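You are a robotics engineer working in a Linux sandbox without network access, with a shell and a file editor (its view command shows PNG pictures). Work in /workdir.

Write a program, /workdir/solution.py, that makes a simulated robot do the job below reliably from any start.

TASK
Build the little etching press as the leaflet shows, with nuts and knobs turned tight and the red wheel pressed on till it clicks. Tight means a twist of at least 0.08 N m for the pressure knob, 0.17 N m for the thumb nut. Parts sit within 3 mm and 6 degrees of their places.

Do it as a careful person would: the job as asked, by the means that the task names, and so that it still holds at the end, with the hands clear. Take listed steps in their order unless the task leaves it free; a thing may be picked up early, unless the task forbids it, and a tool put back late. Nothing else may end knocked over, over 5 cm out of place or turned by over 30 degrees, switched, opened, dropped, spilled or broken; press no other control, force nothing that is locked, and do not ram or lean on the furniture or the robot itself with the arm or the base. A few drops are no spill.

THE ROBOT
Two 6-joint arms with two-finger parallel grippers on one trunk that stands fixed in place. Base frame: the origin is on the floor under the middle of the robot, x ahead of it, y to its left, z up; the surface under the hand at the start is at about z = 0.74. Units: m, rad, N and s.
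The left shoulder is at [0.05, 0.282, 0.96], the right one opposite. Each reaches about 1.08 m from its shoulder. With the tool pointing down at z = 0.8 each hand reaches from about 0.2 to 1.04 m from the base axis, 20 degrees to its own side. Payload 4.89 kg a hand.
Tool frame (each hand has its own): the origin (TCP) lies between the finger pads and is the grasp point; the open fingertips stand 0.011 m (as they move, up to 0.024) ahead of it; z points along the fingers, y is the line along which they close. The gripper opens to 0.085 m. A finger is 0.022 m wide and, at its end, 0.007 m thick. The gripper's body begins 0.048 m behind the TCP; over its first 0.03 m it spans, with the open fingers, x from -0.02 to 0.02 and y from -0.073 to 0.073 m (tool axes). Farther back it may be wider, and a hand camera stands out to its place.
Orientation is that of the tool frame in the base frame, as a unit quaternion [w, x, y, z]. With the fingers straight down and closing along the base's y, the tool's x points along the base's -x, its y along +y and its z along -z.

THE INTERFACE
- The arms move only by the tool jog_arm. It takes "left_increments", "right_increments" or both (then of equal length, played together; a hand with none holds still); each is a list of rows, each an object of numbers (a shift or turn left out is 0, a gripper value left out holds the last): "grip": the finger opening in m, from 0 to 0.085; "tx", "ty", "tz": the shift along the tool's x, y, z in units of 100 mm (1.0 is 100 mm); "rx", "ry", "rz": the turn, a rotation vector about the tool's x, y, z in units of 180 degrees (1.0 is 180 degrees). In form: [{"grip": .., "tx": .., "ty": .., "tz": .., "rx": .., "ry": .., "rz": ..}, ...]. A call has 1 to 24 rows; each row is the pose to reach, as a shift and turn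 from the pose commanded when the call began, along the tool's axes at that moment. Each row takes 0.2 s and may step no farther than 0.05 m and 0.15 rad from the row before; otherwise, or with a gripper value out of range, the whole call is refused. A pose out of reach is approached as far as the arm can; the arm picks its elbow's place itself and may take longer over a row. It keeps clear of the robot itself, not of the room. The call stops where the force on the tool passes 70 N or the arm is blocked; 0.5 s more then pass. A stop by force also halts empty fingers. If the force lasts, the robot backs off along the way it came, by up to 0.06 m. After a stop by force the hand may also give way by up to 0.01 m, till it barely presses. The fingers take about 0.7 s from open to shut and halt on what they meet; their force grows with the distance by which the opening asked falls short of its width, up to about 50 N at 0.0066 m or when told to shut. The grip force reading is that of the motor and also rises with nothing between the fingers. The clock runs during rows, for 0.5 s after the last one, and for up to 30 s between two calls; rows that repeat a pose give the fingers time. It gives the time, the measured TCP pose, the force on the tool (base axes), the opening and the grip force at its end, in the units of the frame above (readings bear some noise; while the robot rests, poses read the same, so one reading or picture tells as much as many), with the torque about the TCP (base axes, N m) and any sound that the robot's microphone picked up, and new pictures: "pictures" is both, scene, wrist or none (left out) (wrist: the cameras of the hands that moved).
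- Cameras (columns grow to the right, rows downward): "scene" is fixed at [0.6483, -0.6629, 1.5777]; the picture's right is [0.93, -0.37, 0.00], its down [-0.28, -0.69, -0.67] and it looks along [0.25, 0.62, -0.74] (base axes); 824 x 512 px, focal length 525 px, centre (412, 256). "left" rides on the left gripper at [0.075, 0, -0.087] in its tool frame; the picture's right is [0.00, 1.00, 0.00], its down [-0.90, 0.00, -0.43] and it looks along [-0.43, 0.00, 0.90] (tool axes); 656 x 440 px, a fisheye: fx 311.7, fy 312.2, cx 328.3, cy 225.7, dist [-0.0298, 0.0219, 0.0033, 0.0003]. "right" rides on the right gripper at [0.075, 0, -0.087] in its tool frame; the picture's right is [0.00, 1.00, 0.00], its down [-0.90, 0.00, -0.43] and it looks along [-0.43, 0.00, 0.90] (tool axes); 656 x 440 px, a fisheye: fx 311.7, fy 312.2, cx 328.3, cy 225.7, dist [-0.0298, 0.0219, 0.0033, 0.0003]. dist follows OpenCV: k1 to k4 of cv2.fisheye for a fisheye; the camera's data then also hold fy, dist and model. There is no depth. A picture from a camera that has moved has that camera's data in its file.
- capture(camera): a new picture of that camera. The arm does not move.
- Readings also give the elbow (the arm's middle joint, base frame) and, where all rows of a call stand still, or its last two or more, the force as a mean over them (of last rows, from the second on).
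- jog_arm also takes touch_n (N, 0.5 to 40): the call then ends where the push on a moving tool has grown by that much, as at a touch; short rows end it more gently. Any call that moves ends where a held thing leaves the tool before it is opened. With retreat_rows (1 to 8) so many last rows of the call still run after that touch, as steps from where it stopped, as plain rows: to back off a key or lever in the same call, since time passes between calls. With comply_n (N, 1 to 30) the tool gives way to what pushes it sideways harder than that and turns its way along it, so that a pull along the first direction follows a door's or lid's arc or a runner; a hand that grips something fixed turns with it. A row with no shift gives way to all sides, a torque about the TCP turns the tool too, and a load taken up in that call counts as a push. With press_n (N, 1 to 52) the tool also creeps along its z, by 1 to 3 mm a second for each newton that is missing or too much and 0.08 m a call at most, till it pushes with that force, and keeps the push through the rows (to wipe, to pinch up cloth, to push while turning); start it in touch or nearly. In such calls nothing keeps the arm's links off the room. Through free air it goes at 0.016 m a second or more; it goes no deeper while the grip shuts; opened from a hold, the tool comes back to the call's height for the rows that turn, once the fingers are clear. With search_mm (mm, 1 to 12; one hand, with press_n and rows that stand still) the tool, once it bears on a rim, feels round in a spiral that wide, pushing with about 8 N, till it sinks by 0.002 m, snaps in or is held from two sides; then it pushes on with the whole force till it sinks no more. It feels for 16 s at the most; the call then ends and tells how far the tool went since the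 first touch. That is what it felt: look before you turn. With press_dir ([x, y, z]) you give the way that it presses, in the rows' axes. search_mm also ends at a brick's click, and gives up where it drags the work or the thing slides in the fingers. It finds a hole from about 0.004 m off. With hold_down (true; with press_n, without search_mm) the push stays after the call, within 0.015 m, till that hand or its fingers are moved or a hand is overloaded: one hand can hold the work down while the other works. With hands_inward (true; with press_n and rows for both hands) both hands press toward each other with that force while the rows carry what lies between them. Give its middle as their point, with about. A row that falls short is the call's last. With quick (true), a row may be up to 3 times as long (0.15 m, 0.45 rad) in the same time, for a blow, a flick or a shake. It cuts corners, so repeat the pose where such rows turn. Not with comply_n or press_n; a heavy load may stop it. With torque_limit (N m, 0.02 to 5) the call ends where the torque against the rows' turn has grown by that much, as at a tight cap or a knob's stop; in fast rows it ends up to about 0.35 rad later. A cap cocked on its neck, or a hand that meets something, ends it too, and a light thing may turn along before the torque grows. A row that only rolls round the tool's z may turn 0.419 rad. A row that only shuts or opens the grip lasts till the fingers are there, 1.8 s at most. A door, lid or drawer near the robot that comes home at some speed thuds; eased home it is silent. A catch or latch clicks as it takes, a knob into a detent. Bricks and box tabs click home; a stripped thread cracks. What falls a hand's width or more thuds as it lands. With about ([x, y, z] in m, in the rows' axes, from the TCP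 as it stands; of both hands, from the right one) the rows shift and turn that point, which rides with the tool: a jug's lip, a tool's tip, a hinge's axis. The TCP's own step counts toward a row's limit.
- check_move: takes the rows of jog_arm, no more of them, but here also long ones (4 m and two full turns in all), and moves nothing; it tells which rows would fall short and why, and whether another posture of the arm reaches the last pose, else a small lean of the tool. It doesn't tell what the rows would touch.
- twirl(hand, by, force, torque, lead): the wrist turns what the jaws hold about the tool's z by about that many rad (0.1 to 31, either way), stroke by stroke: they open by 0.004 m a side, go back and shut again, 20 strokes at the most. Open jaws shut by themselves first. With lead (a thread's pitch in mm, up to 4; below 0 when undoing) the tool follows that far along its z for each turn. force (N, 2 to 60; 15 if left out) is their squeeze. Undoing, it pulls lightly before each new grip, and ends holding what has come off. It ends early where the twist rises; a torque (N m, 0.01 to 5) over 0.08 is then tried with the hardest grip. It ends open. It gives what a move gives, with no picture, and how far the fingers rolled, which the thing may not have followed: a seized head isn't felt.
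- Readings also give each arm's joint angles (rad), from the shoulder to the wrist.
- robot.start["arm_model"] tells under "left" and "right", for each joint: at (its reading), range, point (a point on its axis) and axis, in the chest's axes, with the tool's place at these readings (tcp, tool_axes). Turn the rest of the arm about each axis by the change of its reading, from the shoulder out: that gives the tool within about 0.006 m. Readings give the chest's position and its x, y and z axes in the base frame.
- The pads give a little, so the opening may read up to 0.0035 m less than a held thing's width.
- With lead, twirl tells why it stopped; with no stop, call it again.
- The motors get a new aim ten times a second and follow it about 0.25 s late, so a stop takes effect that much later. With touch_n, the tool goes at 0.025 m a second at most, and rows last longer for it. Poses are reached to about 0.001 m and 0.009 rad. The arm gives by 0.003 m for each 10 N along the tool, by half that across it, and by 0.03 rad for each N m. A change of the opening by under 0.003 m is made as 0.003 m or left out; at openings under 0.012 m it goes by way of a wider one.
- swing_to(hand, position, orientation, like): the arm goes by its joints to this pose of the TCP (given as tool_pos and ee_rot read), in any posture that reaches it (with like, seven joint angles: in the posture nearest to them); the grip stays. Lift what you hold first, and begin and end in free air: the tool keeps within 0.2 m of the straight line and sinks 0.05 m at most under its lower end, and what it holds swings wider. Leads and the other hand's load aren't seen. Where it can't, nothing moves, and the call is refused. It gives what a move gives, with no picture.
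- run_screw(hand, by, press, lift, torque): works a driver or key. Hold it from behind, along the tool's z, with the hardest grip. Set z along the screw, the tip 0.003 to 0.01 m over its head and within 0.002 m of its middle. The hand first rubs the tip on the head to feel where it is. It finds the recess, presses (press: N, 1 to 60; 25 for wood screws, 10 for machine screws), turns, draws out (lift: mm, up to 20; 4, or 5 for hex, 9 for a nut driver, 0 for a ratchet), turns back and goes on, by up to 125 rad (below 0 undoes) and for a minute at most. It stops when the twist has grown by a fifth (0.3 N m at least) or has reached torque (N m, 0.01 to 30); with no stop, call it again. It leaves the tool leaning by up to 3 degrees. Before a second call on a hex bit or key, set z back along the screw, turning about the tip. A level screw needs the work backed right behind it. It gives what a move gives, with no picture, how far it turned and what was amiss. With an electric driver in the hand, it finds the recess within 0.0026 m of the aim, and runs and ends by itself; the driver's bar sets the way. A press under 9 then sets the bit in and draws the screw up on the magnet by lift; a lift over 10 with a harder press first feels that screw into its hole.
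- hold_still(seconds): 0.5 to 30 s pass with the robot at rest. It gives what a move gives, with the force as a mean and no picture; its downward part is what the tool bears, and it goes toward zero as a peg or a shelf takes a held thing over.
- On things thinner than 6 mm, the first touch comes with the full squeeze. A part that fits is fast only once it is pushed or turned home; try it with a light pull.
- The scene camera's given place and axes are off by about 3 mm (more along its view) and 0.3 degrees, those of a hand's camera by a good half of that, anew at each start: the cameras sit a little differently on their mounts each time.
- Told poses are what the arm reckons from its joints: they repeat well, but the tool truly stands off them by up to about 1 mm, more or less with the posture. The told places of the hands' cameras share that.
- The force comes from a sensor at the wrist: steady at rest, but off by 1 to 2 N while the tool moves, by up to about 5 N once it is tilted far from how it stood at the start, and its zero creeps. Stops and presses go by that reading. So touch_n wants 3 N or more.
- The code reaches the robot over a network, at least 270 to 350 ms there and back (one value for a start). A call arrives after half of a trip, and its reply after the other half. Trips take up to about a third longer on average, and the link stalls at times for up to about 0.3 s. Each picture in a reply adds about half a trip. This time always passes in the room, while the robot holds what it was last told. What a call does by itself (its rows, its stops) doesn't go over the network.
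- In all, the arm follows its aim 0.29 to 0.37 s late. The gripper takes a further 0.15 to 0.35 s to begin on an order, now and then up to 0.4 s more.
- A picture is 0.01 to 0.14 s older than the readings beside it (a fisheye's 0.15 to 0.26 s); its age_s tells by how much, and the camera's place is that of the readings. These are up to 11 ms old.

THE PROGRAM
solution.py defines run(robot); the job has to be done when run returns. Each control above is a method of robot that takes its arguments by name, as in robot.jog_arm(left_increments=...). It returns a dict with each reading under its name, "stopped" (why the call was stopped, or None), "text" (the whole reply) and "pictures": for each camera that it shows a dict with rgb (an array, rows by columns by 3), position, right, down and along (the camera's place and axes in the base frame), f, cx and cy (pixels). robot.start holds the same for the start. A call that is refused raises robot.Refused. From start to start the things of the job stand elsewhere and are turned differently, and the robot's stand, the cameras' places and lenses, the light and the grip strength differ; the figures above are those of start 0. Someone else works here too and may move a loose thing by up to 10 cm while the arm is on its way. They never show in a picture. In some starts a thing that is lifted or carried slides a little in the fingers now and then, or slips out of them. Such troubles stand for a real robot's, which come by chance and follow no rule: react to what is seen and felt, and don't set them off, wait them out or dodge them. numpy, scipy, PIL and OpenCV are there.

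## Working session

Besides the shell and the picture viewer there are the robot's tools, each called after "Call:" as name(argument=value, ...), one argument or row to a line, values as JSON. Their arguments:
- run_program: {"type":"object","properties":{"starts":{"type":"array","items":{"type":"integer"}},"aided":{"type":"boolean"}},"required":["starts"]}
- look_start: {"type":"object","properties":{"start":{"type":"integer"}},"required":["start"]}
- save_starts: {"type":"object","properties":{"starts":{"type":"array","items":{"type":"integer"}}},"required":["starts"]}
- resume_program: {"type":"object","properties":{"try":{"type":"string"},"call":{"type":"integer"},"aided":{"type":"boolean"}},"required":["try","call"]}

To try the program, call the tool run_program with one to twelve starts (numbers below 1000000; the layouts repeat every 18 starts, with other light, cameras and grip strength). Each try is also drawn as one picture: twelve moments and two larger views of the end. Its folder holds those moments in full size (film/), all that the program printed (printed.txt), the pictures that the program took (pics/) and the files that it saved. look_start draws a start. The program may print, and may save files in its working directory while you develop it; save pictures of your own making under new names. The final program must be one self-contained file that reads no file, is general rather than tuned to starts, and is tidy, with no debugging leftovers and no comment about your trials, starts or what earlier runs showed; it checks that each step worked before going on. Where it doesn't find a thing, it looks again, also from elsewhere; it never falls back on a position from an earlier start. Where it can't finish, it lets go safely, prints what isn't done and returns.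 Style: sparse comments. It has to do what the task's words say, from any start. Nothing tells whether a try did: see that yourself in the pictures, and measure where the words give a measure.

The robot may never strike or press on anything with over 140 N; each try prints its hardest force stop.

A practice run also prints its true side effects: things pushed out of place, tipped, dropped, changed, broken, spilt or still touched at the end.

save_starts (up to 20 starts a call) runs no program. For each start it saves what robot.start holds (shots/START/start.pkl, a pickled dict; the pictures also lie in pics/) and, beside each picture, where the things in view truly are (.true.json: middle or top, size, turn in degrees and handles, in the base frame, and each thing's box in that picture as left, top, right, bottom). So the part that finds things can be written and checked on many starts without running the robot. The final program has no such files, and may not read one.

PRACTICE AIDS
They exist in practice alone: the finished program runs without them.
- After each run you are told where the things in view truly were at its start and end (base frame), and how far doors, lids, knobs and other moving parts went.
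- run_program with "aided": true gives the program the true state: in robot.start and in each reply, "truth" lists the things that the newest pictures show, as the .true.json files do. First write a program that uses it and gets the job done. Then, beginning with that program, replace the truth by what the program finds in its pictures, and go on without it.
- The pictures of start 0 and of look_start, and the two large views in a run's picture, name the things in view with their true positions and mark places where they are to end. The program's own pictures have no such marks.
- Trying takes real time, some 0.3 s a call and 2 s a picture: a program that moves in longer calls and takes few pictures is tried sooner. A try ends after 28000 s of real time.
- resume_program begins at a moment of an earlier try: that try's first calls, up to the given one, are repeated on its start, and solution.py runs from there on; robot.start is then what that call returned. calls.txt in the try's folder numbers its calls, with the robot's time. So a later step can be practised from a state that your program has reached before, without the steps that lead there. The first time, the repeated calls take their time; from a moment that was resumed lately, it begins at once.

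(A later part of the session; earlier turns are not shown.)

```bash
cd /workdir; cat src/a_geom.py src/b_view.py src/c_parts.py
```

```text
"""Builds the little etching press with two arms, guided by the hand cameras."""
import functools
import itertools

import cv2
import numpy as np
from scipy.spatial.transform import Rotation

MM = 0.001
X, Y, Z = np.eye(3)


# ---------------------------------------------------------------- geometry

def unit(v):
    v = np.asarray(v, float)
    return v / (np.linalg.norm(v, axis=-1, keepdims=True) + 1e-12)


def dot(a, b):
    return (a * b).sum(-1)


def spin(vector):
    return cv2.Rodrigues(np.asarray(vector, float))[0]


def turn(axis, degrees):
    return spin(unit(axis) * np.radians(degrees))


def rotvec(R):
    return Rotation.from_matrix(R).as_rotvec()


def pose(p=(0, 0, 0), R=np.eye(3)):
    T = np.eye(4)
    T[:3, :3], T[:3, 3] = R, p
    return T


def inverse(T):
    return pose(-T[:3, :3].T @ T[:3, 3], T[:3, :3].T)


def apply(T, points):
    return np.asarray(points) @ T[:3, :3].T + T[:3, 3]


def shifted(T, by):
    return pose(T[:3, 3] + by, T[:3, :3])


def turned(T, R, about=None):
    about = T[:3, 3] if about is None else about
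    return pose(about + R @ (T[:3, 3] - about), R @ T[:3, :3])


def angle(a, b):
    return np.degrees(np.arccos(np.clip(unit(a) @ unit(b), -1, 1)))


def align(a, b):
    """The smallest rotation that takes direction a to b."""
    axis = np.cross(a, b)
    return turn(axis if np.linalg.norm(axis) > 1e-9 else np.cross(a, [0.6, 0.48, 0.64]), angle(a, b))


def gap(A, B):
    return np.linalg.norm(A[:3, 3] - B[:3, 3]), np.linalg.norm(rotvec(A[:3, :3].T @ B[:3, :3]))


def between(A, B, share):
    R = A[:3, :3] @ spin(rotvec(A[:3, :3].T @ B[:3, :3]) * share)
    return pose(A[:3, 3] + (B[:3, 3] - A[:3, 3]) * share, R)


def span(limits):
    return (-limits, limits) if np.isscalar(limits) else limits


def box(x, y, z, look):
    """A box between limits in mm; one number stands for plus and minus."""
    ends = np.array([span(x), span(y), span(z)], float) * MM
    return False, np.eye(3), ends.mean(1), (ends[:, 1] - ends[:, 0]) / 2, look


def rod(axis, limits, radius, look, at=(0, 0, 0)):
    """A cylinder along an axis, in mm."""
    low, high = span(limits)
    centre = (np.array(at, float) + axis * (low + high) / 2) * MM
    return True, align(Z, axis), centre, np.array([radius, radius, (high - low) / 2]) * MM, look


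class Shape:
    """A set of boxes and cylinders."""

    def __init__(self, solids):
        self.solids = list(solids)
        self.round, self.R, self.c, self.half, self.look = (np.array(a) for a in zip(*self.solids))

    def at(self, T):
        return Shape(zip(self.round, T[:3, :3] @ self.R, apply(T, self.c), self.half, self.look))

    def __add__(self, other):
        return Shape(self.solids + other.solids)

    def near(self, point, reach):
        keep = np.linalg.norm(self.c - point, axis=1) - np.linalg.norm(self.half, axis=1) < reach
        keep[0] = True
        return Shape(itertools.compress(self.solids, keep))

    def distance(self, points):
        """Signed distance of each point to the nearest solid."""
        q = (points[None] - self.c[:, None]) @ self.R
        d = np.abs(q) - self.half[:, None]
        d[self.round, :, 0] = np.hypot(q[self.round, :, 0], q[self.round, :, 1]) - self.half[self.round, :1]
        d[self.round, :, 1] = -1
        return (np.linalg.norm(np.maximum(d, 0), axis=2) + np.minimum(d.max(2), 0)).min(0)

    def cast(self, eye, rays):
        """Distance, solid and surface normal where each ray first hits."""
        o, d, h = (eye - self.c)[:, None] @ self.R, rays[None] @ self.R + 1e-12, self.half[:, None]
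        middle, spread = -o / d, h / np.abs(d)
        r = self.round
        a = d[r, :, 0] ** 2 + d[r, :, 1] ** 2
        b = (o[r, :, 0] * d[r, :, 0] + o[r, :, 1] * d[r, :, 1]) / a
        square = b * b - (o[r, :, 0] ** 2 + o[r, :, 1] ** 2 - h[r, :, 0] ** 2) / a
        middle[r, :, :2] = -b[..., None]
        spread[r, :, :2] = (np.sign(square) * np.sqrt(np.abs(square)))[..., None]
        enter = middle - spread
        t = enter.max(2)
        t[(t > (middle + spread).min(2)) | (t < 0)] = 9.0
        solid, ray = t.argmin(0), np.arange(len(rays))
        t, face, local = t[solid, ray], enter[solid, ray].argmax(1), d[solid, ray]
        normal = -np.eye(3)[face] * np.sign(local)
        wall = r[solid] & (face < 2)
        normal[wall] = unit((o[solid, 0] + local * t[:, None])[wall] * [1, 1, 0])
        return t, solid, (self.R[solid] @ normal[..., None])[..., 0]

    def edges(self, eye, step):
        """Points and tangents along all edges and outlines, hidden ones included."""
        points, tangents = [], []
        for is_round, R, c, h, _ in self.solids:
            h, lines = h + 0.02 * MM, []
            if is_round:
                a = np.linspace(0, 2 * np.pi, max(12, int(2 * np.pi * h[0] / step)), endpoint=False)
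                ring = np.stack([np.cos(a), np.sin(a), 0 * a], 1)
                e = (eye - c) @ R
                for end in (-1, 1) if h[2] > 0.5 * MM else (np.sign(e[2]),):
                    points.append((ring * h[0] + Z * h[2] * end) @ R.T + c)
                    tangents.append(ring[:, [1, 0, 2]] * [-1, 1, 0] @ R.T)
                if np.hypot(*e[:2]) > h[0]:
                    for a in np.arctan2(e[1], e[0]) + np.arccos(h[0] / np.hypot(*e[:2])) * np.array([-1, 1]):
                        lines.append((np.array([np.cos(a), np.sin(a), 0]) * h[0], 2))
            else:
                lines = [(np.roll([0, a, b], k) * h, k) for k in range(3) for a in (-1, 1) for b in (-1, 1)]
            for start, k in lines:
                count = int(2 * h[k] / step + 0.3)
                if count:
                    along = ((np.arange(count) + 0.5) / count * 2 - 1) * h[k]
                    points.append(R @ start + c + along[:, None] * R[:, k])
                    tangents.append(np.tile(R[:, k], (count, 1)))
        return np.vstack(points), np.vstack(tangents)

    def showing(self, eye, points, tangents):
        """Which of these edge points the shape itself lets the eye see as edges."""
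        depth = np.linalg.norm(points - eye, axis=1)
        aside = unit(np.cross(points - eye, tangents)) * 0.25 * MM
        (t0, _, _), (t1, s1, n1), (t2, s2, n2) = (self.cast(eye, unit(points + aside * k - eye)) for k in (0, 1, -1))
        keep = (t0 > depth - 0.4 * MM) & (np.minimum(t1, t2) < 8) & (np.abs(dot(unit(points - eye), tangents)) < 0.97)
        return keep & ((np.abs(t1 - t2) > 4 * MM) | (dot(n1, n2) < 0.7) | (self.look[s1] != self.look[s2]))

    def outline(self, view, others, step):
        """The edges that show in a picture, as points and tangents."""
        eye = view.eye
        points, tangents = self.edges(eye, step)
        keep = view.inside(view.project(points))
        if keep.any():
            keep[keep] = self.showing(eye, points[keep], tangents[keep])
        depth = np.linalg.norm(points - eye, axis=1)
        aside = unit(np.cross(points - eye, tangents)) * 1.25 * MM
        for cover, wide in ((others, 0), (view.hand, 1), (view.hand, -1)):
            if cover and keep.any():
                keep[keep] = cover.cast(eye, unit(points + aside * wide - eye)[keep])[0] > depth[keep] - 1.5 * MM
        return points[keep], tangents[keep]

    def skin(self, step):
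        """Points all over the surface."""
        points = []
        for is_round, R, c, h, _ in self.solids:
            axes = [np.linspace(-1, 1, int(np.ceil(2 * s / step)) + 1) for s in h]
            p = np.stack(np.meshgrid(*axes), -1).reshape(-1, 3)
            p = p[np.abs(p).max(1) > 0.999]
            if is_round:
                p[:, :2] = unit(p[:, :2]) * np.abs(p[:, :2]).max(1, keepdims=True)
            points.append(p * h @ R.T + c)
        return np.vstack(points)


class Wire:
    """Straight edges that are always in sight."""

    def __init__(self, ends):
        self.ends = np.asarray(ends, float)

    def at(self, T):
        return Wire(apply(T, self.ends))

    def outline(self, view, others, step):
        lines = [np.linspace(a, b, int(np.linalg.norm(b - a) / step) + 2) for a, b in self.ends]
        return np.vstack(lines), np.vstack([np.tile(unit(p[-1] - p[0]), (len(p), 1)) for p in lines])


# ---------------------------------------------------------------- cameras

class View:
    """A picture with its camera's pose and lens."""

    def __init__(self, picture):
        u, _, vt = np.linalg.svd(np.array([picture["right"], picture["down"], picture["along"]], float).T)
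        self.T = pose(picture["position"], u @ vt)
        self.focal = np.array([picture["f"], picture.get("fy", picture["f"])], float)
        self.centre = np.array([picture["cx"], picture["cy"]], float)
        self.lens = np.array(picture["dist"], float) if picture.get("model") == "fisheye" else None
        self.rgb = picture["rgb"].astype(np.float32)
        self.soft = cv2.GaussianBlur(self.rgb, (0, 0), 0.7)
        self.hand = None

    def moved(self, T):
        other = object.__new__(View)
        other.__dict__.update(self.__dict__)
        other.T = T @ self.T
        other.hand = self.hand and self.hand.at(T)
        return other

    @property
    def eye(self):
        return self.T[:3, 3]

    def bend(self, theta):
        t, k = theta * theta, self.lens
        return 1 + t * (k[0] + t * (k[1] + t * (k[2] + t * k[3])))

    def project(self, points):
        q = (points - self.eye) @ self.T[:3, :3]
        if self.lens is None:
            return q[..., :2] / np.maximum(q[..., 2:], 1e-6) * self.focal + self.centre
        r = np.hypot(q[..., :1], q[..., 1:2]) + 1e-12
        theta = np.arctan2(r, q[..., 2:])
        return q[..., :2] / r * theta * self.bend(theta) * self.focal + self.centre

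    def inside(self, uv, margin=4):
        rows, columns = self.rgb.shape[:2]
        ok = (uv > margin).all(-1) & (uv < [columns - 1 - margin, rows - 1 - margin]).all(-1)
        return ok if self.lens is None else ok & (np.linalg.norm((uv - self.centre) / self.focal, axis=-1) < 1.0)

    def colours(self, uv):
        flat = uv.reshape(-1, 2).astype(np.float32)
        padded = np.resize(flat, (len(flat) // 512 + 1, 512, 2))
        found = cv2.remap(self.soft, padded, None, cv2.INTER_LINEAR, borderMode=cv2.BORDER_REPLICATE)
        return found.reshape(-1, 3)[:len(flat)].reshape(uv.shape[:-1] + (3,))

    def rays(self, uv):
        q = (uv - self.centre) / self.focal
        theta = r = np.linalg.norm(q, axis=-1, keepdims=True) + 1e-12
        for _ in range(6):
            theta = np.arctan(r) if self.lens is None else r / self.bend(theta)
        return np.concatenate([q / r * np.sin(theta), np.cos(theta)], -1) @ self.T[:3, :3].T

    def open_sight(self):
        """Which pixels show something other than the hand, at a quarter of the picture's size."""
        rows, columns = self.rgb.shape[:2]
        uv = np.stack(np.meshgrid(np.arange(1.5, columns, 4), np.arange(1.5, rows, 4)), -1)
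        clear = self.inside(uv)
        if self.hand:
            clear[clear] = self.hand.cast(self.eye, self.rays(uv[clear]))[0] > 8
        return cv2.erode(clear.astype(np.uint8), np.ones((3, 3), np.uint8)) > 0

    def shows(self, uv):
        cell = np.clip(uv / 4, 0, np.array(self.open_sight.shape[::-1]) - 1).astype(int)
        return self.inside(uv) & self.open_sight[cell[..., 1], cell[..., 0]]

    def across(self, points, tangents, reach):
        """Edge strength every half pixel across each edge, and the pixels that a shift of its point makes."""
        uv = self.project(points)
        along = unit(self.project(points + tangents * 1e-5) - uv)
        normal = along[:, ::-1] * [1, -1]
        line = uv[:, None] + normal[:, None] * np.arange(-reach - 1, reach + 1.1, 0.5)[:, None]
        left, mid, right = (self.colours(line + along[:, None] * k) for k in (-1.5, 0, 1.5))
        mean = (left + mid + right) / 3
        change = np.linalg.norm(mean[:, 3:-1] - mean[:, 1:-3], axis=2)
        sideways = np.linalg.norm(right - left, axis=2)[:, 2:-2] / 3
        slope = np.stack([((self.project(points + axis * 1e-5) - uv) * normal).sum(1) for axis in np.eye(3)], 1)
        return change, sideways, slope / 1e-5


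def edge_peaks(change, sideways, count=3):
    """Place in pixels and weight of the clearest edges on each profile."""
    before, mid, after = change[:, :-2], change[:, 1:-1], change[:, 2:]
    clear = np.maximum(mid - 1.5 * sideways[:, 1:-1] - 1, 0) * ((mid > before) & (mid >= after))
    place = np.arange(mid.shape[1]) - (mid.shape[1] - 1) / 2
    place = (place + (before - after) / (2 * np.minimum(before + after - 2 * mid, -1e-6))) / 2
    best = np.argsort(-clear, axis=1)[:, :count]
    clear = np.take_along_axis(clear, best, 1)
    return np.clip(np.take_along_axis(place, best, 1), -99, 99), clear / (clear + 6)


def twist(shift=(), about=(), mm=1.0, degrees=1.0):
    """Rows of the ways a thing may be off: along and about the given axes, each by its usual amount."""
    rows = [np.r_[a * MM * mm, 0, 0, 0] for a in shift] + [np.r_[0, 0, 0, a * np.radians(degrees)] for a in about]
    return np.array(rows)


def nudge(T, motion):
    return pose(T[:3, 3] + motion[:3], spin(motion[3:]) @ T[:3, :3])


def measure(views, shape, T, others, reach, step):
    """For all edge points: profiles, and pixels per unit of motion of the shape."""
    placed, found = shape.at(T), []
    for view in views:
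        points, tangents = placed.outline(view, others, step)
        if len(points):
            change, sideways, slope = view.across(points, tangents, reach)
            found.append((change, sideways, np.hstack([slope, np.cross(points - T[:3, 3], slope)])))
    return [np.vstack(a) for a in zip(*found)]


def fit(views, shape, T, freedom, others=None, reaches=(8, 3), step=2.5 * MM):
    """Moves the shape within its freedom till its edges lie on the pictures'. Gives the pose and their support."""
    total, support = np.zeros(len(freedom)), 0.0
    draws = np.random.default_rng(0).normal(size=(1500, len(freedom)))
    for reach in reaches:
        found = measure(views, shape, T, others, reach, step)
        if not found or len(found[0]) < 12:
            return T, 0.0
        change, sideways, J = found[0], found[1], found[2] @ freedom.T
        place, weight = edge_peaks(change, sideways)
        x = np.zeros(len(freedom))
        if reach > 4:
            grid = np.arange(-reach - 1, reach + 1.1, 0.5)
            field = (weight[..., None] * np.exp(-(grid - place[..., None]) ** 2 / 3)).max(1)
            scale = np.minimum(1, 0.4 * reach / (np.sqrt((J ** 2).mean(0)) + 1e-9))
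            for shrink in (1, 0.35):
                tries = np.vstack([x, x + draws * scale * shrink])
                index = np.clip(np.rint((tries @ J.T + reach + 1) * 2).astype(int), 0, len(grid) - 1)
                x = tries[(field[np.arange(len(J)), index].sum(1) - ((tries + total) ** 2).sum(1)).argmax()]
        for sigma in (1.6, 1.3, 1.0, 0.8, 0.7, 0.7, 0.6, 0.6):
            share = weight * np.exp(-(place - (J @ x)[:, None]) ** 2 / (2 * sigma ** 2))
            trust = share / (share.sum(1, keepdims=True) + 0.15) * weight / 2
            x = np.linalg.solve((J.T * trust.sum(1)) @ J + np.eye(len(x)), J.T @ (trust * place).sum(1) - total)
        support = float((weight * np.exp(-(place - (J @ x)[:, None]) ** 2 / 2)).max(1).mean())
        total += x
        T = nudge(T, x @ freedom)
    return T, support


# ---------------------------------------------------------------- the hand

HALF_OUTLINE = np.array([
    [(-11, 42.7, -21), (-11, 42.7, 6)], [(-7, 42.6, 10.8), (7, 42.6, 10.8)], [(10, 44.3, 8.9), (10, 48.3, 9)],
    [(11, 49, 7), (11, 49.1, 2)], [(11, 44.5, -26.5), (11, 49, -26.6)], [(11, 8.2, -49.1), (11, 14.7, -49.1)],
    [(11, 1.3, -50.8), (11, 6.4, -49.5)], [(19.5, 29.4, -49.5), (19.5, 20.9, -59.4)]]) * MM
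OPEN_HAND = Wire(np.vstack([HALF_OUTLINE, HALF_OUTLINE * [1, -1, 1]]))


def mount_error(views):
    """Where the open fingers seem to stand, in views that are given in the tool's frame."""
    freedom = twist((X, Y, Z), (X, Y, Z), 1.5, 0.17)
    starts = [pose(np.array(p) * MM) for p in itertools.product((-2, 2), repeat=3)]
    found = [fit(views[:2], OPEN_HAND, T, freedom, reaches=(12, 6, 3), step=1.5 * MM) for T in starts]
    best = max(found, key=lambda f: f[1])[0]
    return fit(views, OPEN_HAND, pose(best[:3, 3]), freedom, reaches=(3, 3, 2), step=0.5 * MM)


def tip_of(width):
    """How far the fingertips stand ahead of the TCP at this opening."""
    return (np.sqrt(57.5 ** 2 - (width / MM / 2 - 5.7) ** 2) - 33) * MM


def link(a, b, half_x, thickness):
    a, b = np.r_[0, a] * MM, np.r_[0, b] * MM
    half = np.array([half_x * MM, thickness / 2 * MM, np.linalg.norm(b - a) / 2])
    return False, align(Z, unit(b - a)), (a + b) / 2, half, "hand"


@functools.lru_cache(maxsize=None)
def hand_model(width_mm):
    """The hand at this opening, with points on the fingertips and on the rest."""
    h, t = width_mm / 2, tip_of(width_mm * MM) / MM
    tips, rest = [], [box(20, 42, (-90, -48), "hand"), rod(Z, (-245, -92), 39, "hand"),
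                      box((-55, -30), 20, (-120, -80), "hand"), box((64, 100), 16, (-113, -80), "hand"),
                      box((36, 72), 9, (-122, -97), "hand")]
    for s in (-1, 1):
        elbow = (s * (63 + h * 0.12), -62 - h * 0.5)
        tips += [box(11, sorted((s * h, s * (h + 7.5))), (t - 37.5, t), "hand"),
                 box(11, sorted((s * h, s * (h + 13))), (t - 38, t - 6), "hand")]
        rest += [link((s * (h + 4), t - 45), (s * (h + 31), t - 47), 13.5, 14),
                 link((s * (h + 27), t - 45), elbow, 13.5, 12), link(elbow, (s * 35, -80), 10, 16),
                 link((s * (h + 9), t - 50), (s * 13, -77), 19.5, 12)]
    return Shape(tips + rest), Shape(tips).skin(5.5 * MM), Shape(rest).skin(16 * MM)


def hand_at(width):
    return hand_model(int(round(width / MM)))


# ---------------------------------------------------------------- the kit
# All in the axes of the finished press: x along the rollers, away from the wheel; y along the bed; z up.

PAIRS = list(itertools.product((-1, 1), repeat=2))
STUD_TOP = 146 * MM
RACK_TOP, BOARD_TOP, TABLE_TOP = -4.3 * MM, -12 * MM, -21 * MM

BASE = Shape([box(57, 100, (-10, 0), "blue")]
             + [box(29.3, sorted((k * 78, k * 92)), (0, 50), "blue") for k in (-1, 1)]
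             + [box(sorted((j * 29.3, j * 35.7)), sorted((k * 78, k * 92)), (0, 55.5), "blue") for j, k in PAIRS]
             + [rod(Z, (0, 146), 2.8, "steel", (j * 45, k * 40, 0)) for j, k in PAIRS])
HOLDER = Shape([box((-170, -140), (-370, -270), (-12, 8), "rack")]
               + [rod(Z, (7.5, 8.1), 4.8, "dark", (-155, y, 0)) for y in (-350, -290)])
BOARD = Shape([box((-205, 145), 400, (-21, -12), "wood")])
RACKS = Shape([box((45, 95), (y - 18, y + 18), (-12, -7), "rack") for y in (-171, -241)]
              + [box((105 + k * 10.7 - 3, 105 + k * 10.7 + 3), (y - 40, y + 40), (-12, -2), "rack")
                 for y in (200, 335) for k in (-1, 1)]
              + [box((81 + k * 11 - 3, 81 + k * 11 + 3), (-355, -307), (-12, 0), "rack") for k in (-1, 1)])
RESTS = Shape(box((x - 20, x + 20), (270 + k * y - 6, 270 + k * y + 6), (-12, -4), "rack")
              for x, y in ((-152, 50), (-67, 50), (22, 70)) for k in (-1, 1))
TABLE = Shape([box((-265, 500), 900, (-50, -21), "table")])
KEEP_OUT = Shape([(False, turn(Y, 25), np.array([0.262, -0.25, 0.105]), np.array([0.05, 0.3, 0.2]), "air"),
                  box(250, (450, 900), (-19, 60), "air")])
FURNITURE = TABLE + BOARD + HOLDER + RACKS + RESTS


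def patch(x, y, z):
    """Points, in mm, where the finger pads may bear."""
    axes = [np.linspace(*span(s), int(np.ptp(span(s)) / 1.5) + 1) for s in (x, y, z)]
    return np.stack(np.meshgrid(*axes), -1).reshape(-1, 3)


class Hold:
    """A way to close the fingers on a part: along which axis, how wide, and around which points."""

    def __init__(self, axis, width, anchors, bearing, depths, asides=(0,), cost=0.0):
        self.axis, self.width, self.cost = axis, width * MM, cost
        self.anchors, self.bearing = np.array(anchors, float) * MM, bearing * MM
        self.offsets = [(d * MM, u * MM) for d in depths for u in asides]


class Kind:
    """A kind of part: its shape, the ways to hold it, the sides that may lie up, and its symmetry."""

    def __init__(self, name, solids, middle, holds, ups=(Z,), axis=None, flips=True, racked=False):
        self.name, self.shape, self.holds, self.ups, self.racked = name, Shape(solids), holds, ups, racked
        self.middle = np.array(middle, float) * MM
        self.skin = self.shape.skin(4 * MM)
        self.size = np.ptp(self.skin, axis=0).max()
        self.core = Shape((r, R, c, h - 2 * MM, look) for r, R, c, h, look in solids if h.min() > 2 * MM).skin(6 * MM)
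        spins = [turn(axis, a) for a in range(0, 360, 15)] if axis is not None else [np.eye(3)]
        self.alike = np.array([pose(R=F @ S) for F in ([np.eye(3), turn(Z, 180)] if flips else [np.eye(3)])
                               for S in spins])


def slab(name, length, width, height, look, places):
    hold = Hold(X, width, [(0, k * y, height) for y in places for k in (-1, 1)], patch(0, length / 2, (0, height)),
                (1, 2.2, 3.6) if height < 6 else (5, 7, 10))
    return Kind(name, [box(width / 2, length / 2, (0, height), look)], (0, 0, height / 2), [hold], racked=True)


ROLLER = [rod(X, 33, 16, "steel"), rod(X, 37, 9, "steel"), rod(X, 54, 6.5, "steel")]
ROLLER_HOLD = Hold(Y, 32, [(x, 0, 0) for x in (-20, -14, -8, 0, 8)], patch(33, 0, 1.5), (5, 8))
FRAME_LEGS = np.vstack([patch(0, (-52, -8), (60, 119)), patch(0, (8, 52), (60, 119))])
CORNERS = (-6, 0, 6)

FRAME = Kind("side frame",
             [box(7, 7.4, (0, 26), "blue")] + [box(7, sorted((k * 7.4, k * 52)), (0, 119), "blue") for k in (-1, 1)]
             + [rod(Z, (118.5, 119.1), 3.3, "dark", (0, k * 40, 0)) for k in (-1, 1)],
             (0, 0, 57), [Hold(X, 14, [(0, y, 119) for y in (-22, -10, 0, 10, 22)], FRAME_LEGS, (22, 30))], (Z, X))
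DRIVE_ROLLER = Kind("drive roller", ROLLER + [rod(X, (-72, -54), 4.8, "brass")], (0, 0, 0), [ROLLER_HOLD],
                    axis=X, flips=False)
TOP_ROLLER = Kind("top roller", ROLLER, (0, 0, 0), [ROLLER_HOLD], axis=X)
BED = slab("press bed", 210, 56, 8, "brown", (62, 63.5, 65, 105))
GREY_FELT = slab("grey felt", 160, 52, 5, "grey", (70, 73, 76))
CREAM_FELT = slab("cream felt", 160, 52, 5, "cream", (70, 73, 76))
BLOCK = Kind("bearing block",
             [box(7.8, 6.8, (0, 22), "brass"), rod(Z, (21.5, 22.1), 4, "slate")]
             + [box(sorted((k * 7.8, k * 10.5)), 13, (4, 22), "brass") for k in (-1, 1)], (0, 0, 12),
             [Hold(X, 21, [(0, 0, 13)], patch(0, 13, (4, 22)), (-3, -1, 1, 4, 7), CORNERS),
              Hold(Y, 26, [(0, 0, 13)], np.vstack([patch((k * 9, k * 9), 0, (4, 22)) for k in (-1, 1)]),
                   (-1, 1, 4, 7), (-4, 0, 4), 1.0)], (Z, X, Y, -Z))
BAR = Kind("bridge bar",
           [box(9, 52, (0, 12), "steel"), rod(Z, (11.5, 12.05), 8, "brass"), rod(Z, (11.5, 12.1), 4, "dark")]
           + [rod(Z, (11.5, 12.1), 3.7, "dark", (0, k * 40, 0)) for k in (-1, 1)], (0, 0, 6),
           [Hold(X, 18, [(0, y, 6) for y in (-54, -40, -20, 0, 20, 40, 54)], patch(0, 52, (0, 12)), (-1, 1.5, 4), CORNERS)],
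           (Z, X, -Z))
NUT = Kind("thumb nut",
           [rod(Z, (4, 13), 12.4, "brass"), rod(Z, (0, 4), 7, "brass"), rod(Z, (12.5, 13.1), 2.9, "dark"),
            rod(Z, (-0.1, 0.5), 2.9, "dark")], (0, 0, 8),
           [Hold(X, 24.4, [(0, 0, 8.5)], patch(0, 1.5, (4, 13)), (2, 3.5, 5, 6.7, 9), CORNERS)], (Z, X, -Z), Z, False)
KNOB = Kind("pressure knob",
            [rod(Z, (32, 46), 13.3, "black"), rod(Z, (18, 32), 6, "steel"), rod(Z, (0, 18), 3.7, "steel")], (0, 0, 30),
            [Hold(X, 26.6, [(0, 0, 39)], patch(0, 1.5, (32, 46)), (2, 4, 6, 9), CORNERS)],
            (Z, X + 0.29 * Z, -Z), Z, False)
WHEEL = Kind("red wheel", [rod(X, 7, 26.9, "red"), rod(X, (-8.5, 0), 9, "brass")], (0, 0, 0),
             [Hold(Y, 54, [(0, 0, 0)], patch(7, 0, 1.5), (5, 8, 11), CORNERS)], (Z, -X, X), X, False)
```

```bash
cd /workdir; cat src/d_arm.py src/e_plan.py
```

```text
# ---------------------------------------------------------------- the arms

class Trouble(Exception):
    """A step did not work out."""


UPPER_ARM, FOREARM, SIDEWAYS, WRIST, HAND_LENGTH = 0.425, 0.392, 0.134, 0.1, 0.242
JOINTS = [0, 1, 3, 4, 5, 6]
WIDE_OPEN = 0.085


class Arm:
    def __init__(self, robot, name):
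        self.robot, self.name, self.side = robot, name, 1 if name == "right" else -1
        model = robot.start["arm_model"][name]
        self.root = np.array(model["point"][0]) + robot.start["chest position"]
        self.limits = np.array(model["range"])[JOINTS] + [0.1, -0.1]
        self.limits[2, 0], self.limits[4] = 0.3, (0.5, np.pi - 0.5)
        self.read(robot.start)
        self.told_mount = self.mount = inverse(self.T) @ View(robot.start["pictures"][name]).T
        self.aim, self.opening, self.part = self.T, WIDE_OPEN, None

    def read(self, reply):
        self.reply = reply
        value = lambda key: np.array(reply[f"{self.name}_{key}"], float)
        self.T = pose(value("tool_pos"), Rotation.from_quat(np.roll(value("ee_rot"), -1)).as_matrix())
        self.force, self.torque = value("wrist_force"), value("wrist_torque")
        self.width, self.q = float(value("width")), value("joint angles")[JOINTS]
        return reply

    def joints_for(self, T):
        """Joint angles with the elbow up for one or many poses; NaN where out of reach."""
        x, z = T[..., :3, 0], T[..., :3, 2]
        w = T[..., :3, 3] - HAND_LENGTH * z - self.root
        with np.errstate(invalid="ignore"):
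            heading = np.arctan2(w[..., 1], w[..., 0]) - self.side * np.arcsin(SIDEWAYS / np.hypot(w[..., 0], w[..., 1]))
            u = np.stack([np.cos(heading), np.sin(heading), 0 * heading], -1)
            v = np.cross(Z, u)
            n = unit(np.cross(z, v))
            out, up = dot(w - WRIST * n, u), (w - WRIST * n)[..., 2]
            elbow = np.arccos((out ** 2 + up ** 2 - UPPER_ARM ** 2 - FOREARM ** 2) / (2 * UPPER_ARM * FOREARM))
            lift = np.arctan2(out, up) - np.arctan2(FOREARM * np.sin(elbow), UPPER_ARM + FOREARM * np.cos(elbow))
            q = np.stack([self.side * heading, lift, elbow, lift + elbow + np.arctan2(n[..., 2], dot(n, u)),
                          np.arccos(self.side * dot(z, v)),
                          self.side * np.arctan2(dot(np.cross(x, n), z), -dot(x, n))], -1)
            q[~((q > self.limits[:, 0]) & (q < self.limits[:, 1])).all(-1)] = np.nan
        return q

    def links_at(self, q):
        """The tool's pose at these joint angles, and points along the forearm and wrist."""
        u = turn(Z, np.degrees(self.side * q[0])) @ X
        v, fore, dip = np.cross(Z, u), q[1] + q[2], q[1] + q[2] - q[3]
        elbow = self.root + UPPER_ARM * (np.sin(q[1]) * u + np.cos(q[1]) * Z)
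        end = elbow + FOREARM * (np.sin(fore) * u + np.cos(fore) * Z)
        n = np.cos(dip) * u - np.sin(dip) * Z
        z = self.side * v * np.cos(q[4]) + np.cross(v, n) * np.sin(q[4])
        x = spin(z * self.side * q[5]) @ -n
        bend = end + self.side * SIDEWAYS * v
        T = pose(bend + WRIST * n + HAND_LENGTH * z, np.array([x, np.cross(z, x), z]).T)
        return T, np.array([(elbow + end) / 2, end, (end + bend) / 2, bend, bend + WRIST * n])

    def reaches(self, T):
        return not np.isnan(self.joints_for(T)[0])

    def drawn_in(self, T):
        """The nearest pose toward the shoulder that the arm reaches."""
        inward = unit((self.root - T[:3, 3]) * [1, 1, 0])
        return next((P for P in (shifted(T, inward * d) for d in np.arange(0, 0.2, 0.005)) if self.reaches(P)), None)

    def row(self, T):
        step = inverse(self.aim) @ T
        values = np.r_[step[:3, 3] * 10, rotvec(step[:3, :3]) / np.pi]
        return dict(zip(("tx", "ty", "tz", "rx", "ry", "rz"), map(float, values)))

    def follow(self, path, opening=None, look=False, **options):
        """Plays poses as rows. Gives the reason if the robot stopped early."""
        while path:
            now, path = path[:24], path[24:]
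            rows = [self.row(T) for T in now]
            if opening is not None:
                self.opening = rows[0]["grip"] = float(np.clip(opening, 0, WIDE_OPEN))
            if look and not path:
                options["pictures"] = "wrist"
            self.read(self.robot.jog_arm(**{f"{self.name}_increments": rows}, **options))
            far, wide = gap(now[-1], self.T)
            if self.reply["stopped"] or "press_n" in options or far > 6 * MM or wide > 0.04:
                self.aim = self.T
            else:
                self.aim = now[-1] if options.keys() - {"pictures"} else between(now[-1], self.T, 0.25)
            if self.reply["stopped"]:
                return self.reply["stopped"]
        return None

    def line(self, T, step=0.04, start=None):
        start = self.aim if start is None else start
        far, wide = gap(start, T)
        count = int(max(far / step, wide / 0.13)) + 1
        return [between(start, T, (k + 1) / count) for k in range(count)]

    def move(self, T, step=0.04, **options):
        return self.follow(self.line(T, step), **options)

    def grip(self, opening, **options):
        return self.follow([self.aim], opening, **options)

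    def press(self, way, force, rows=2, **options):
        """Creeps along a direction till the hand pushes with this force."""
        direction = [float(v) for v in unit(way) @ self.aim[:3, :3]]
        return self.follow([self.aim] * rows, press_n=force, press_dir=direction, **options)

    def view(self):
        """The newest picture of this hand's camera, taken now if the last reply has none."""
        picture = self.reply.get("pictures", {}).get(self.name)
        view = View(picture or self.read(self.robot.capture(camera=self.name))["pictures"][self.name])
        view.camera, view.tool = self.name, view.T @ inverse(self.told_mount)
        view.T = view.tool @ self.mount
        view.hand = hand_at(self.width)[0].at(view.tool)
        return view

    def calibrate(self, views):
        """Corrects the camera's mount by where the open fingers show in these views, and the views with it."""
        error, support = mount_error([view.moved(inverse(view.tool)) for view in views])
        if support > 0.5:
            self.mount = inverse(error) @ self.mount
        for view in views:
            view.T = view.tool @ self.mount
        return views


# ---------------------------------------------------------------- planning

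DOWN = np.diag([-1.0, 1.0, -1.0])
LEANS = sorted({s * a for a in (0, 8, 15, 22, 30, 38, 45, 52, 60, 75, 90, 105, 120, 135, 150, 165, 180)
                for s in (-1, 1)} - {-180})
HOVER = 0.04


class Part:
    def __init__(self, kind, T):
        self.kind, self.T, self.built, self.grip = kind, T, False, None

    @property
    def middle(self):
        return apply(self.T, self.kind.middle)

    @property
    def shape(self):
        return self.kind.shape.at(self.T)


class Room:
    """Everything that a hand has to keep clear of."""

    def __init__(self, shape):
        self.shape = shape
        small = Shape(s for s in shape.solids if s[4] not in ("air", "table", "wood") and s[3].min() > 0.6 * MM)
        self.points = small.edges(np.array([0.0, 0.0, 1.0]), 6 * MM)[0]

    def clearance(self, T, opening, load=None):
        """Free space around the hand at this pose, and around the points that it carries."""
        hand, tips, rest = hand_at(opening)
        centre = apply(T, [0, 0, -0.05])
        close = self.points[np.linalg.norm(self.points - centre, axis=1) < 0.16]
        free = min(0.05, self.shape.near(T[:3, 3], 0.11).distance(apply(T, tips)).min(),
                   self.shape.near(centre, 0.17).distance(apply(T, rest)).min() - 1.5 * MM)
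        if len(close):
            free = min(free, hand.distance(apply(inverse(T), close)).min())
        if load is not None:
            free = min(free, self.shape.near(T[:3, 3], 0.25).distance(apply(T, load)).min())
        return free

    def along(self, path, opening, load, needs):
        """Whether each pose of a path has the free space it needs."""
        spare, last = -1.0, path[0]
        for T, need in zip(path, needs):
            far, wide = gap(last, T)
            spare, last = spare - far - 0.17 * wide, T
            if spare < need:
                spare = self.clearance(T, opening, load)
                if spare < need:
                    return False
        return True


def joint_path(arm, start, goal, step):
    qa, qb = arm.joints_for(start), arm.joints_for(goal)
    qa = arm.q if np.isnan(qa[0]) else qa
    coarse = [arm.links_at(qa + (qb - qa) * s)[0] for s in np.linspace(0, 1, 9)]
    size = np.array([gap(a, b) for a, b in zip(coarse, coarse[1:])]).max(0) * 8
    count = int(max(size[0] / step, size[1] / (step * 3.2))) + 1
    return [arm.links_at(qa + (qb - qa) * k / count)[0] for k in range(1, count)] + [goal]


EXITS = [0 * Z] + [Z * rise for rise in (0.03, 0.07, 0.12, 0.17, 0.23, 0.29)] + [
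    way * rise for way in (Z - 0.5 * X, Z - 1.5 * X, Z - 0.5 * Y, Z + 0.5 * Y) for rise in (0.04, 0.1, 0.2)]


def route(arm, room, goal, opening, step):
    """Poses that lead clear of everything to the goal: out, across and in."""
    load = None if arm.part is None else apply(inverse(arm.part.grip), arm.part.kind.shape.skin(9 * MM))
    ends = [(T[:3, 3], room.clearance(T, opening, load) - MM) for T in (arm.aim, goal)]

    def free(path, slope):
        needs = [min(0.012, *(c + slope * np.linalg.norm(T[:3, 3] - p) for p, c in ends)) for T in path]
        return room.along(path, opening, load, needs)

    @functools.lru_cache(maxsize=None)
    def outside(end, k, slope):
        foot = (arm.aim, goal)[end]
        top = arm.drawn_in(shifted(foot, EXITS[k])) if k else foot
        return top if top is not None and (not k or free(arm.line(top, 0.01, foot), slope)) else None

    pairs = sorted(itertools.product(range(len(EXITS)), repeat=2), key=lambda ks: sum(np.abs(EXITS[k]).sum() for k in ks))
    for slope, (j, k) in itertools.product((0.2, 0.02), pairs):
        first, last = outside(0, j, slope), outside(1, k, slope)
        if first is not None and last is not None and free(joint_path(arm, first, last, 0.012), slope):
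            out = arm.line(first, step) + [first] if j else []
            into = [last] + arm.line(goal, step, last) if k else []
            return out + joint_path(arm, first, last, step) + into
    raise Trouble("no free way for the arm")


@functools.lru_cache(maxsize=None)
def grips_of(kind):
    """Poses of the hand in the part's frame, their widths, and how poorly they hold."""
    found = []
    for hold in kind.holds:
        tip = tip_of(hold.width)
        rest = hand_at(hold.width)[2]
        for anchor, lean, (depth, aside) in itertools.product(hold.anchors, LEANS, hold.offsets):
            z = turn(hold.axis, lean) @ -Z
            x = np.cross(hold.axis, z)
            G = pose(anchor - z * (tip - depth) - x * aside, np.array([x, hold.axis, z]).T)
            on = apply(inverse(G), hold.bearing)[:, ::2]
            on = on[(np.abs(on[:, 0]) < 11 * MM) & (on[:, 1] < tip) & (on[:, 1] > tip - 37 * MM)]
            if len(on) < 6:
                continue
            spread = np.linalg.norm(on.std(0)) / MM
            lever = np.linalg.norm(on.mean(0) - apply(inverse(G), kind.middle)[::2]) / MM
            off_pad = np.abs(on[:, 0].mean()) / MM
            cost = hold.cost + (5 + lever / 8) / spread + off_pad / 12 + 8 / len(on)
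            if spread > 1.5 and kind.shape.distance(apply(G, rest)).min() > 3 * MM:
                found += [(G, hold.width, cost), (G @ pose(R=turn(Z, 180)), hold.width, cost)]
    return tuple(np.array(a) for a in zip(*found))


def strain(arm, hands, *ways):
    """How awkward these poses of the hand are, there and shifted along each way; infinite if out of reach."""
    lean = np.degrees(np.arccos(np.clip(-hands[..., 2, 2], -1, 1)))
    cost = np.where(lean < 77, (lean / 45) ** 2 + 6 * hands[..., 2, 1] ** 2, np.inf)
    for way in (0 * Z,) + ways:
        moved = hands.copy()
        moved[..., :3, 3] += way
        q = arm.joints_for(moved)
        cost = cost + 4 * np.maximum(0.6 - q[..., 2], 0) + 0.04 * q[..., 5] ** 2 + np.maximum(np.abs(q[..., 5]) - 2.5, 0)
    return np.where(np.isnan(cost), np.inf, cost)


class Stop:
    """Where a part is taken or left: its possible poses there, and the straight way in from free space."""

    def __init__(self, poses, way, spare):
        self.poses, self.way, self.spare = np.array(poses), way, spare

    def costs(self, arm, room, grips, widths):
        hands = self.poses[None] @ grips[:, None]
        cost = strain(arm, hands, self.way)
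        ok = np.nonzero(np.isfinite(cost))
        if len(ok[0]):
            w = widths[ok[0]][:, None]
            corners = np.array([(x * 11 * MM, y, 1) for x, y in PAIRS]) * np.stack(
                [np.ones_like(w), w / 2 + 5 * MM, tip_of(w)], -1)
            points = corners @ hands[ok][:, :3, :3].swapaxes(1, 2) + hands[ok][:, None, :3, 3]
            near = room.shape.near(points.mean((0, 1)), np.ptp(points, axis=(0, 1)).max())
            free = np.concatenate([near.distance(p) for p in np.array_split(points.reshape(-1, 3), len(w) // 900 + 1)])
            cost[ok] += np.where(free.reshape(-1, 4).min(1) > 1.0 * MM, 0, np.inf)
        return hands, cost

    def opening(self, room, hand, width):
        """The widest opening with which the hand gets in and out here, or None."""
        path = [shifted(hand, self.way * s) for s in np.linspace(0, 1, int(np.linalg.norm(self.way) / 0.008) + 2)]
        needs = [1.0 * MM] * len(path)
        if room.along(path, width, None, needs):
            return next((width + s for s in self.spare if room.along(path, width + s, None, needs)), None)
        return None


class Plan:
    def __init__(self, cost, arm, grip, width, ends):
        self.cost, self.arm, self.grip, self.width = cost, arm, grip, width
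        self.poses, self.openings = [e[0] for e in ends], [e[1] for e in ends]


def plan_grip(arms, room, kind, stops, bias=None, patience=900):
    """The best arm and grip that suit all the stops, or None."""
    grips, widths, base = grips_of(kind)
    base = base if bias is None else base + bias(grips)
    tables = [[stop.costs(arm, room, grips, widths) for stop in stops] for arm in arms]
    totals = np.array([base + sum(cost.min(1) for _, cost in table) for table in tables])
    checked = {}
    for _ in range(patience):
        a, g = np.unravel_index(totals.argmin(), totals.shape)
        if not np.isfinite(totals[a, g]):
            break
        ends = []
        for s, (stop, (hands, cost)) in enumerate(zip(stops, tables[a])):
            k = cost[g].argmin()
            key = (s, np.round(hands[g, k], 5).tobytes())
            if key not in checked:
                checked[key] = stop.opening(room, hands[g, k], widths[g])
            if checked[key] is None:
                cost[g, k] = np.inf
                totals[a, g] = base[g] + sum(c[g].min() for _, c in tables[a])
                break
            ends.append((stop.poses[k], checked[key]))
        else:
            return Plan(totals[a, g], arms[a], grips[g], widths[g], ends)
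    return None
```

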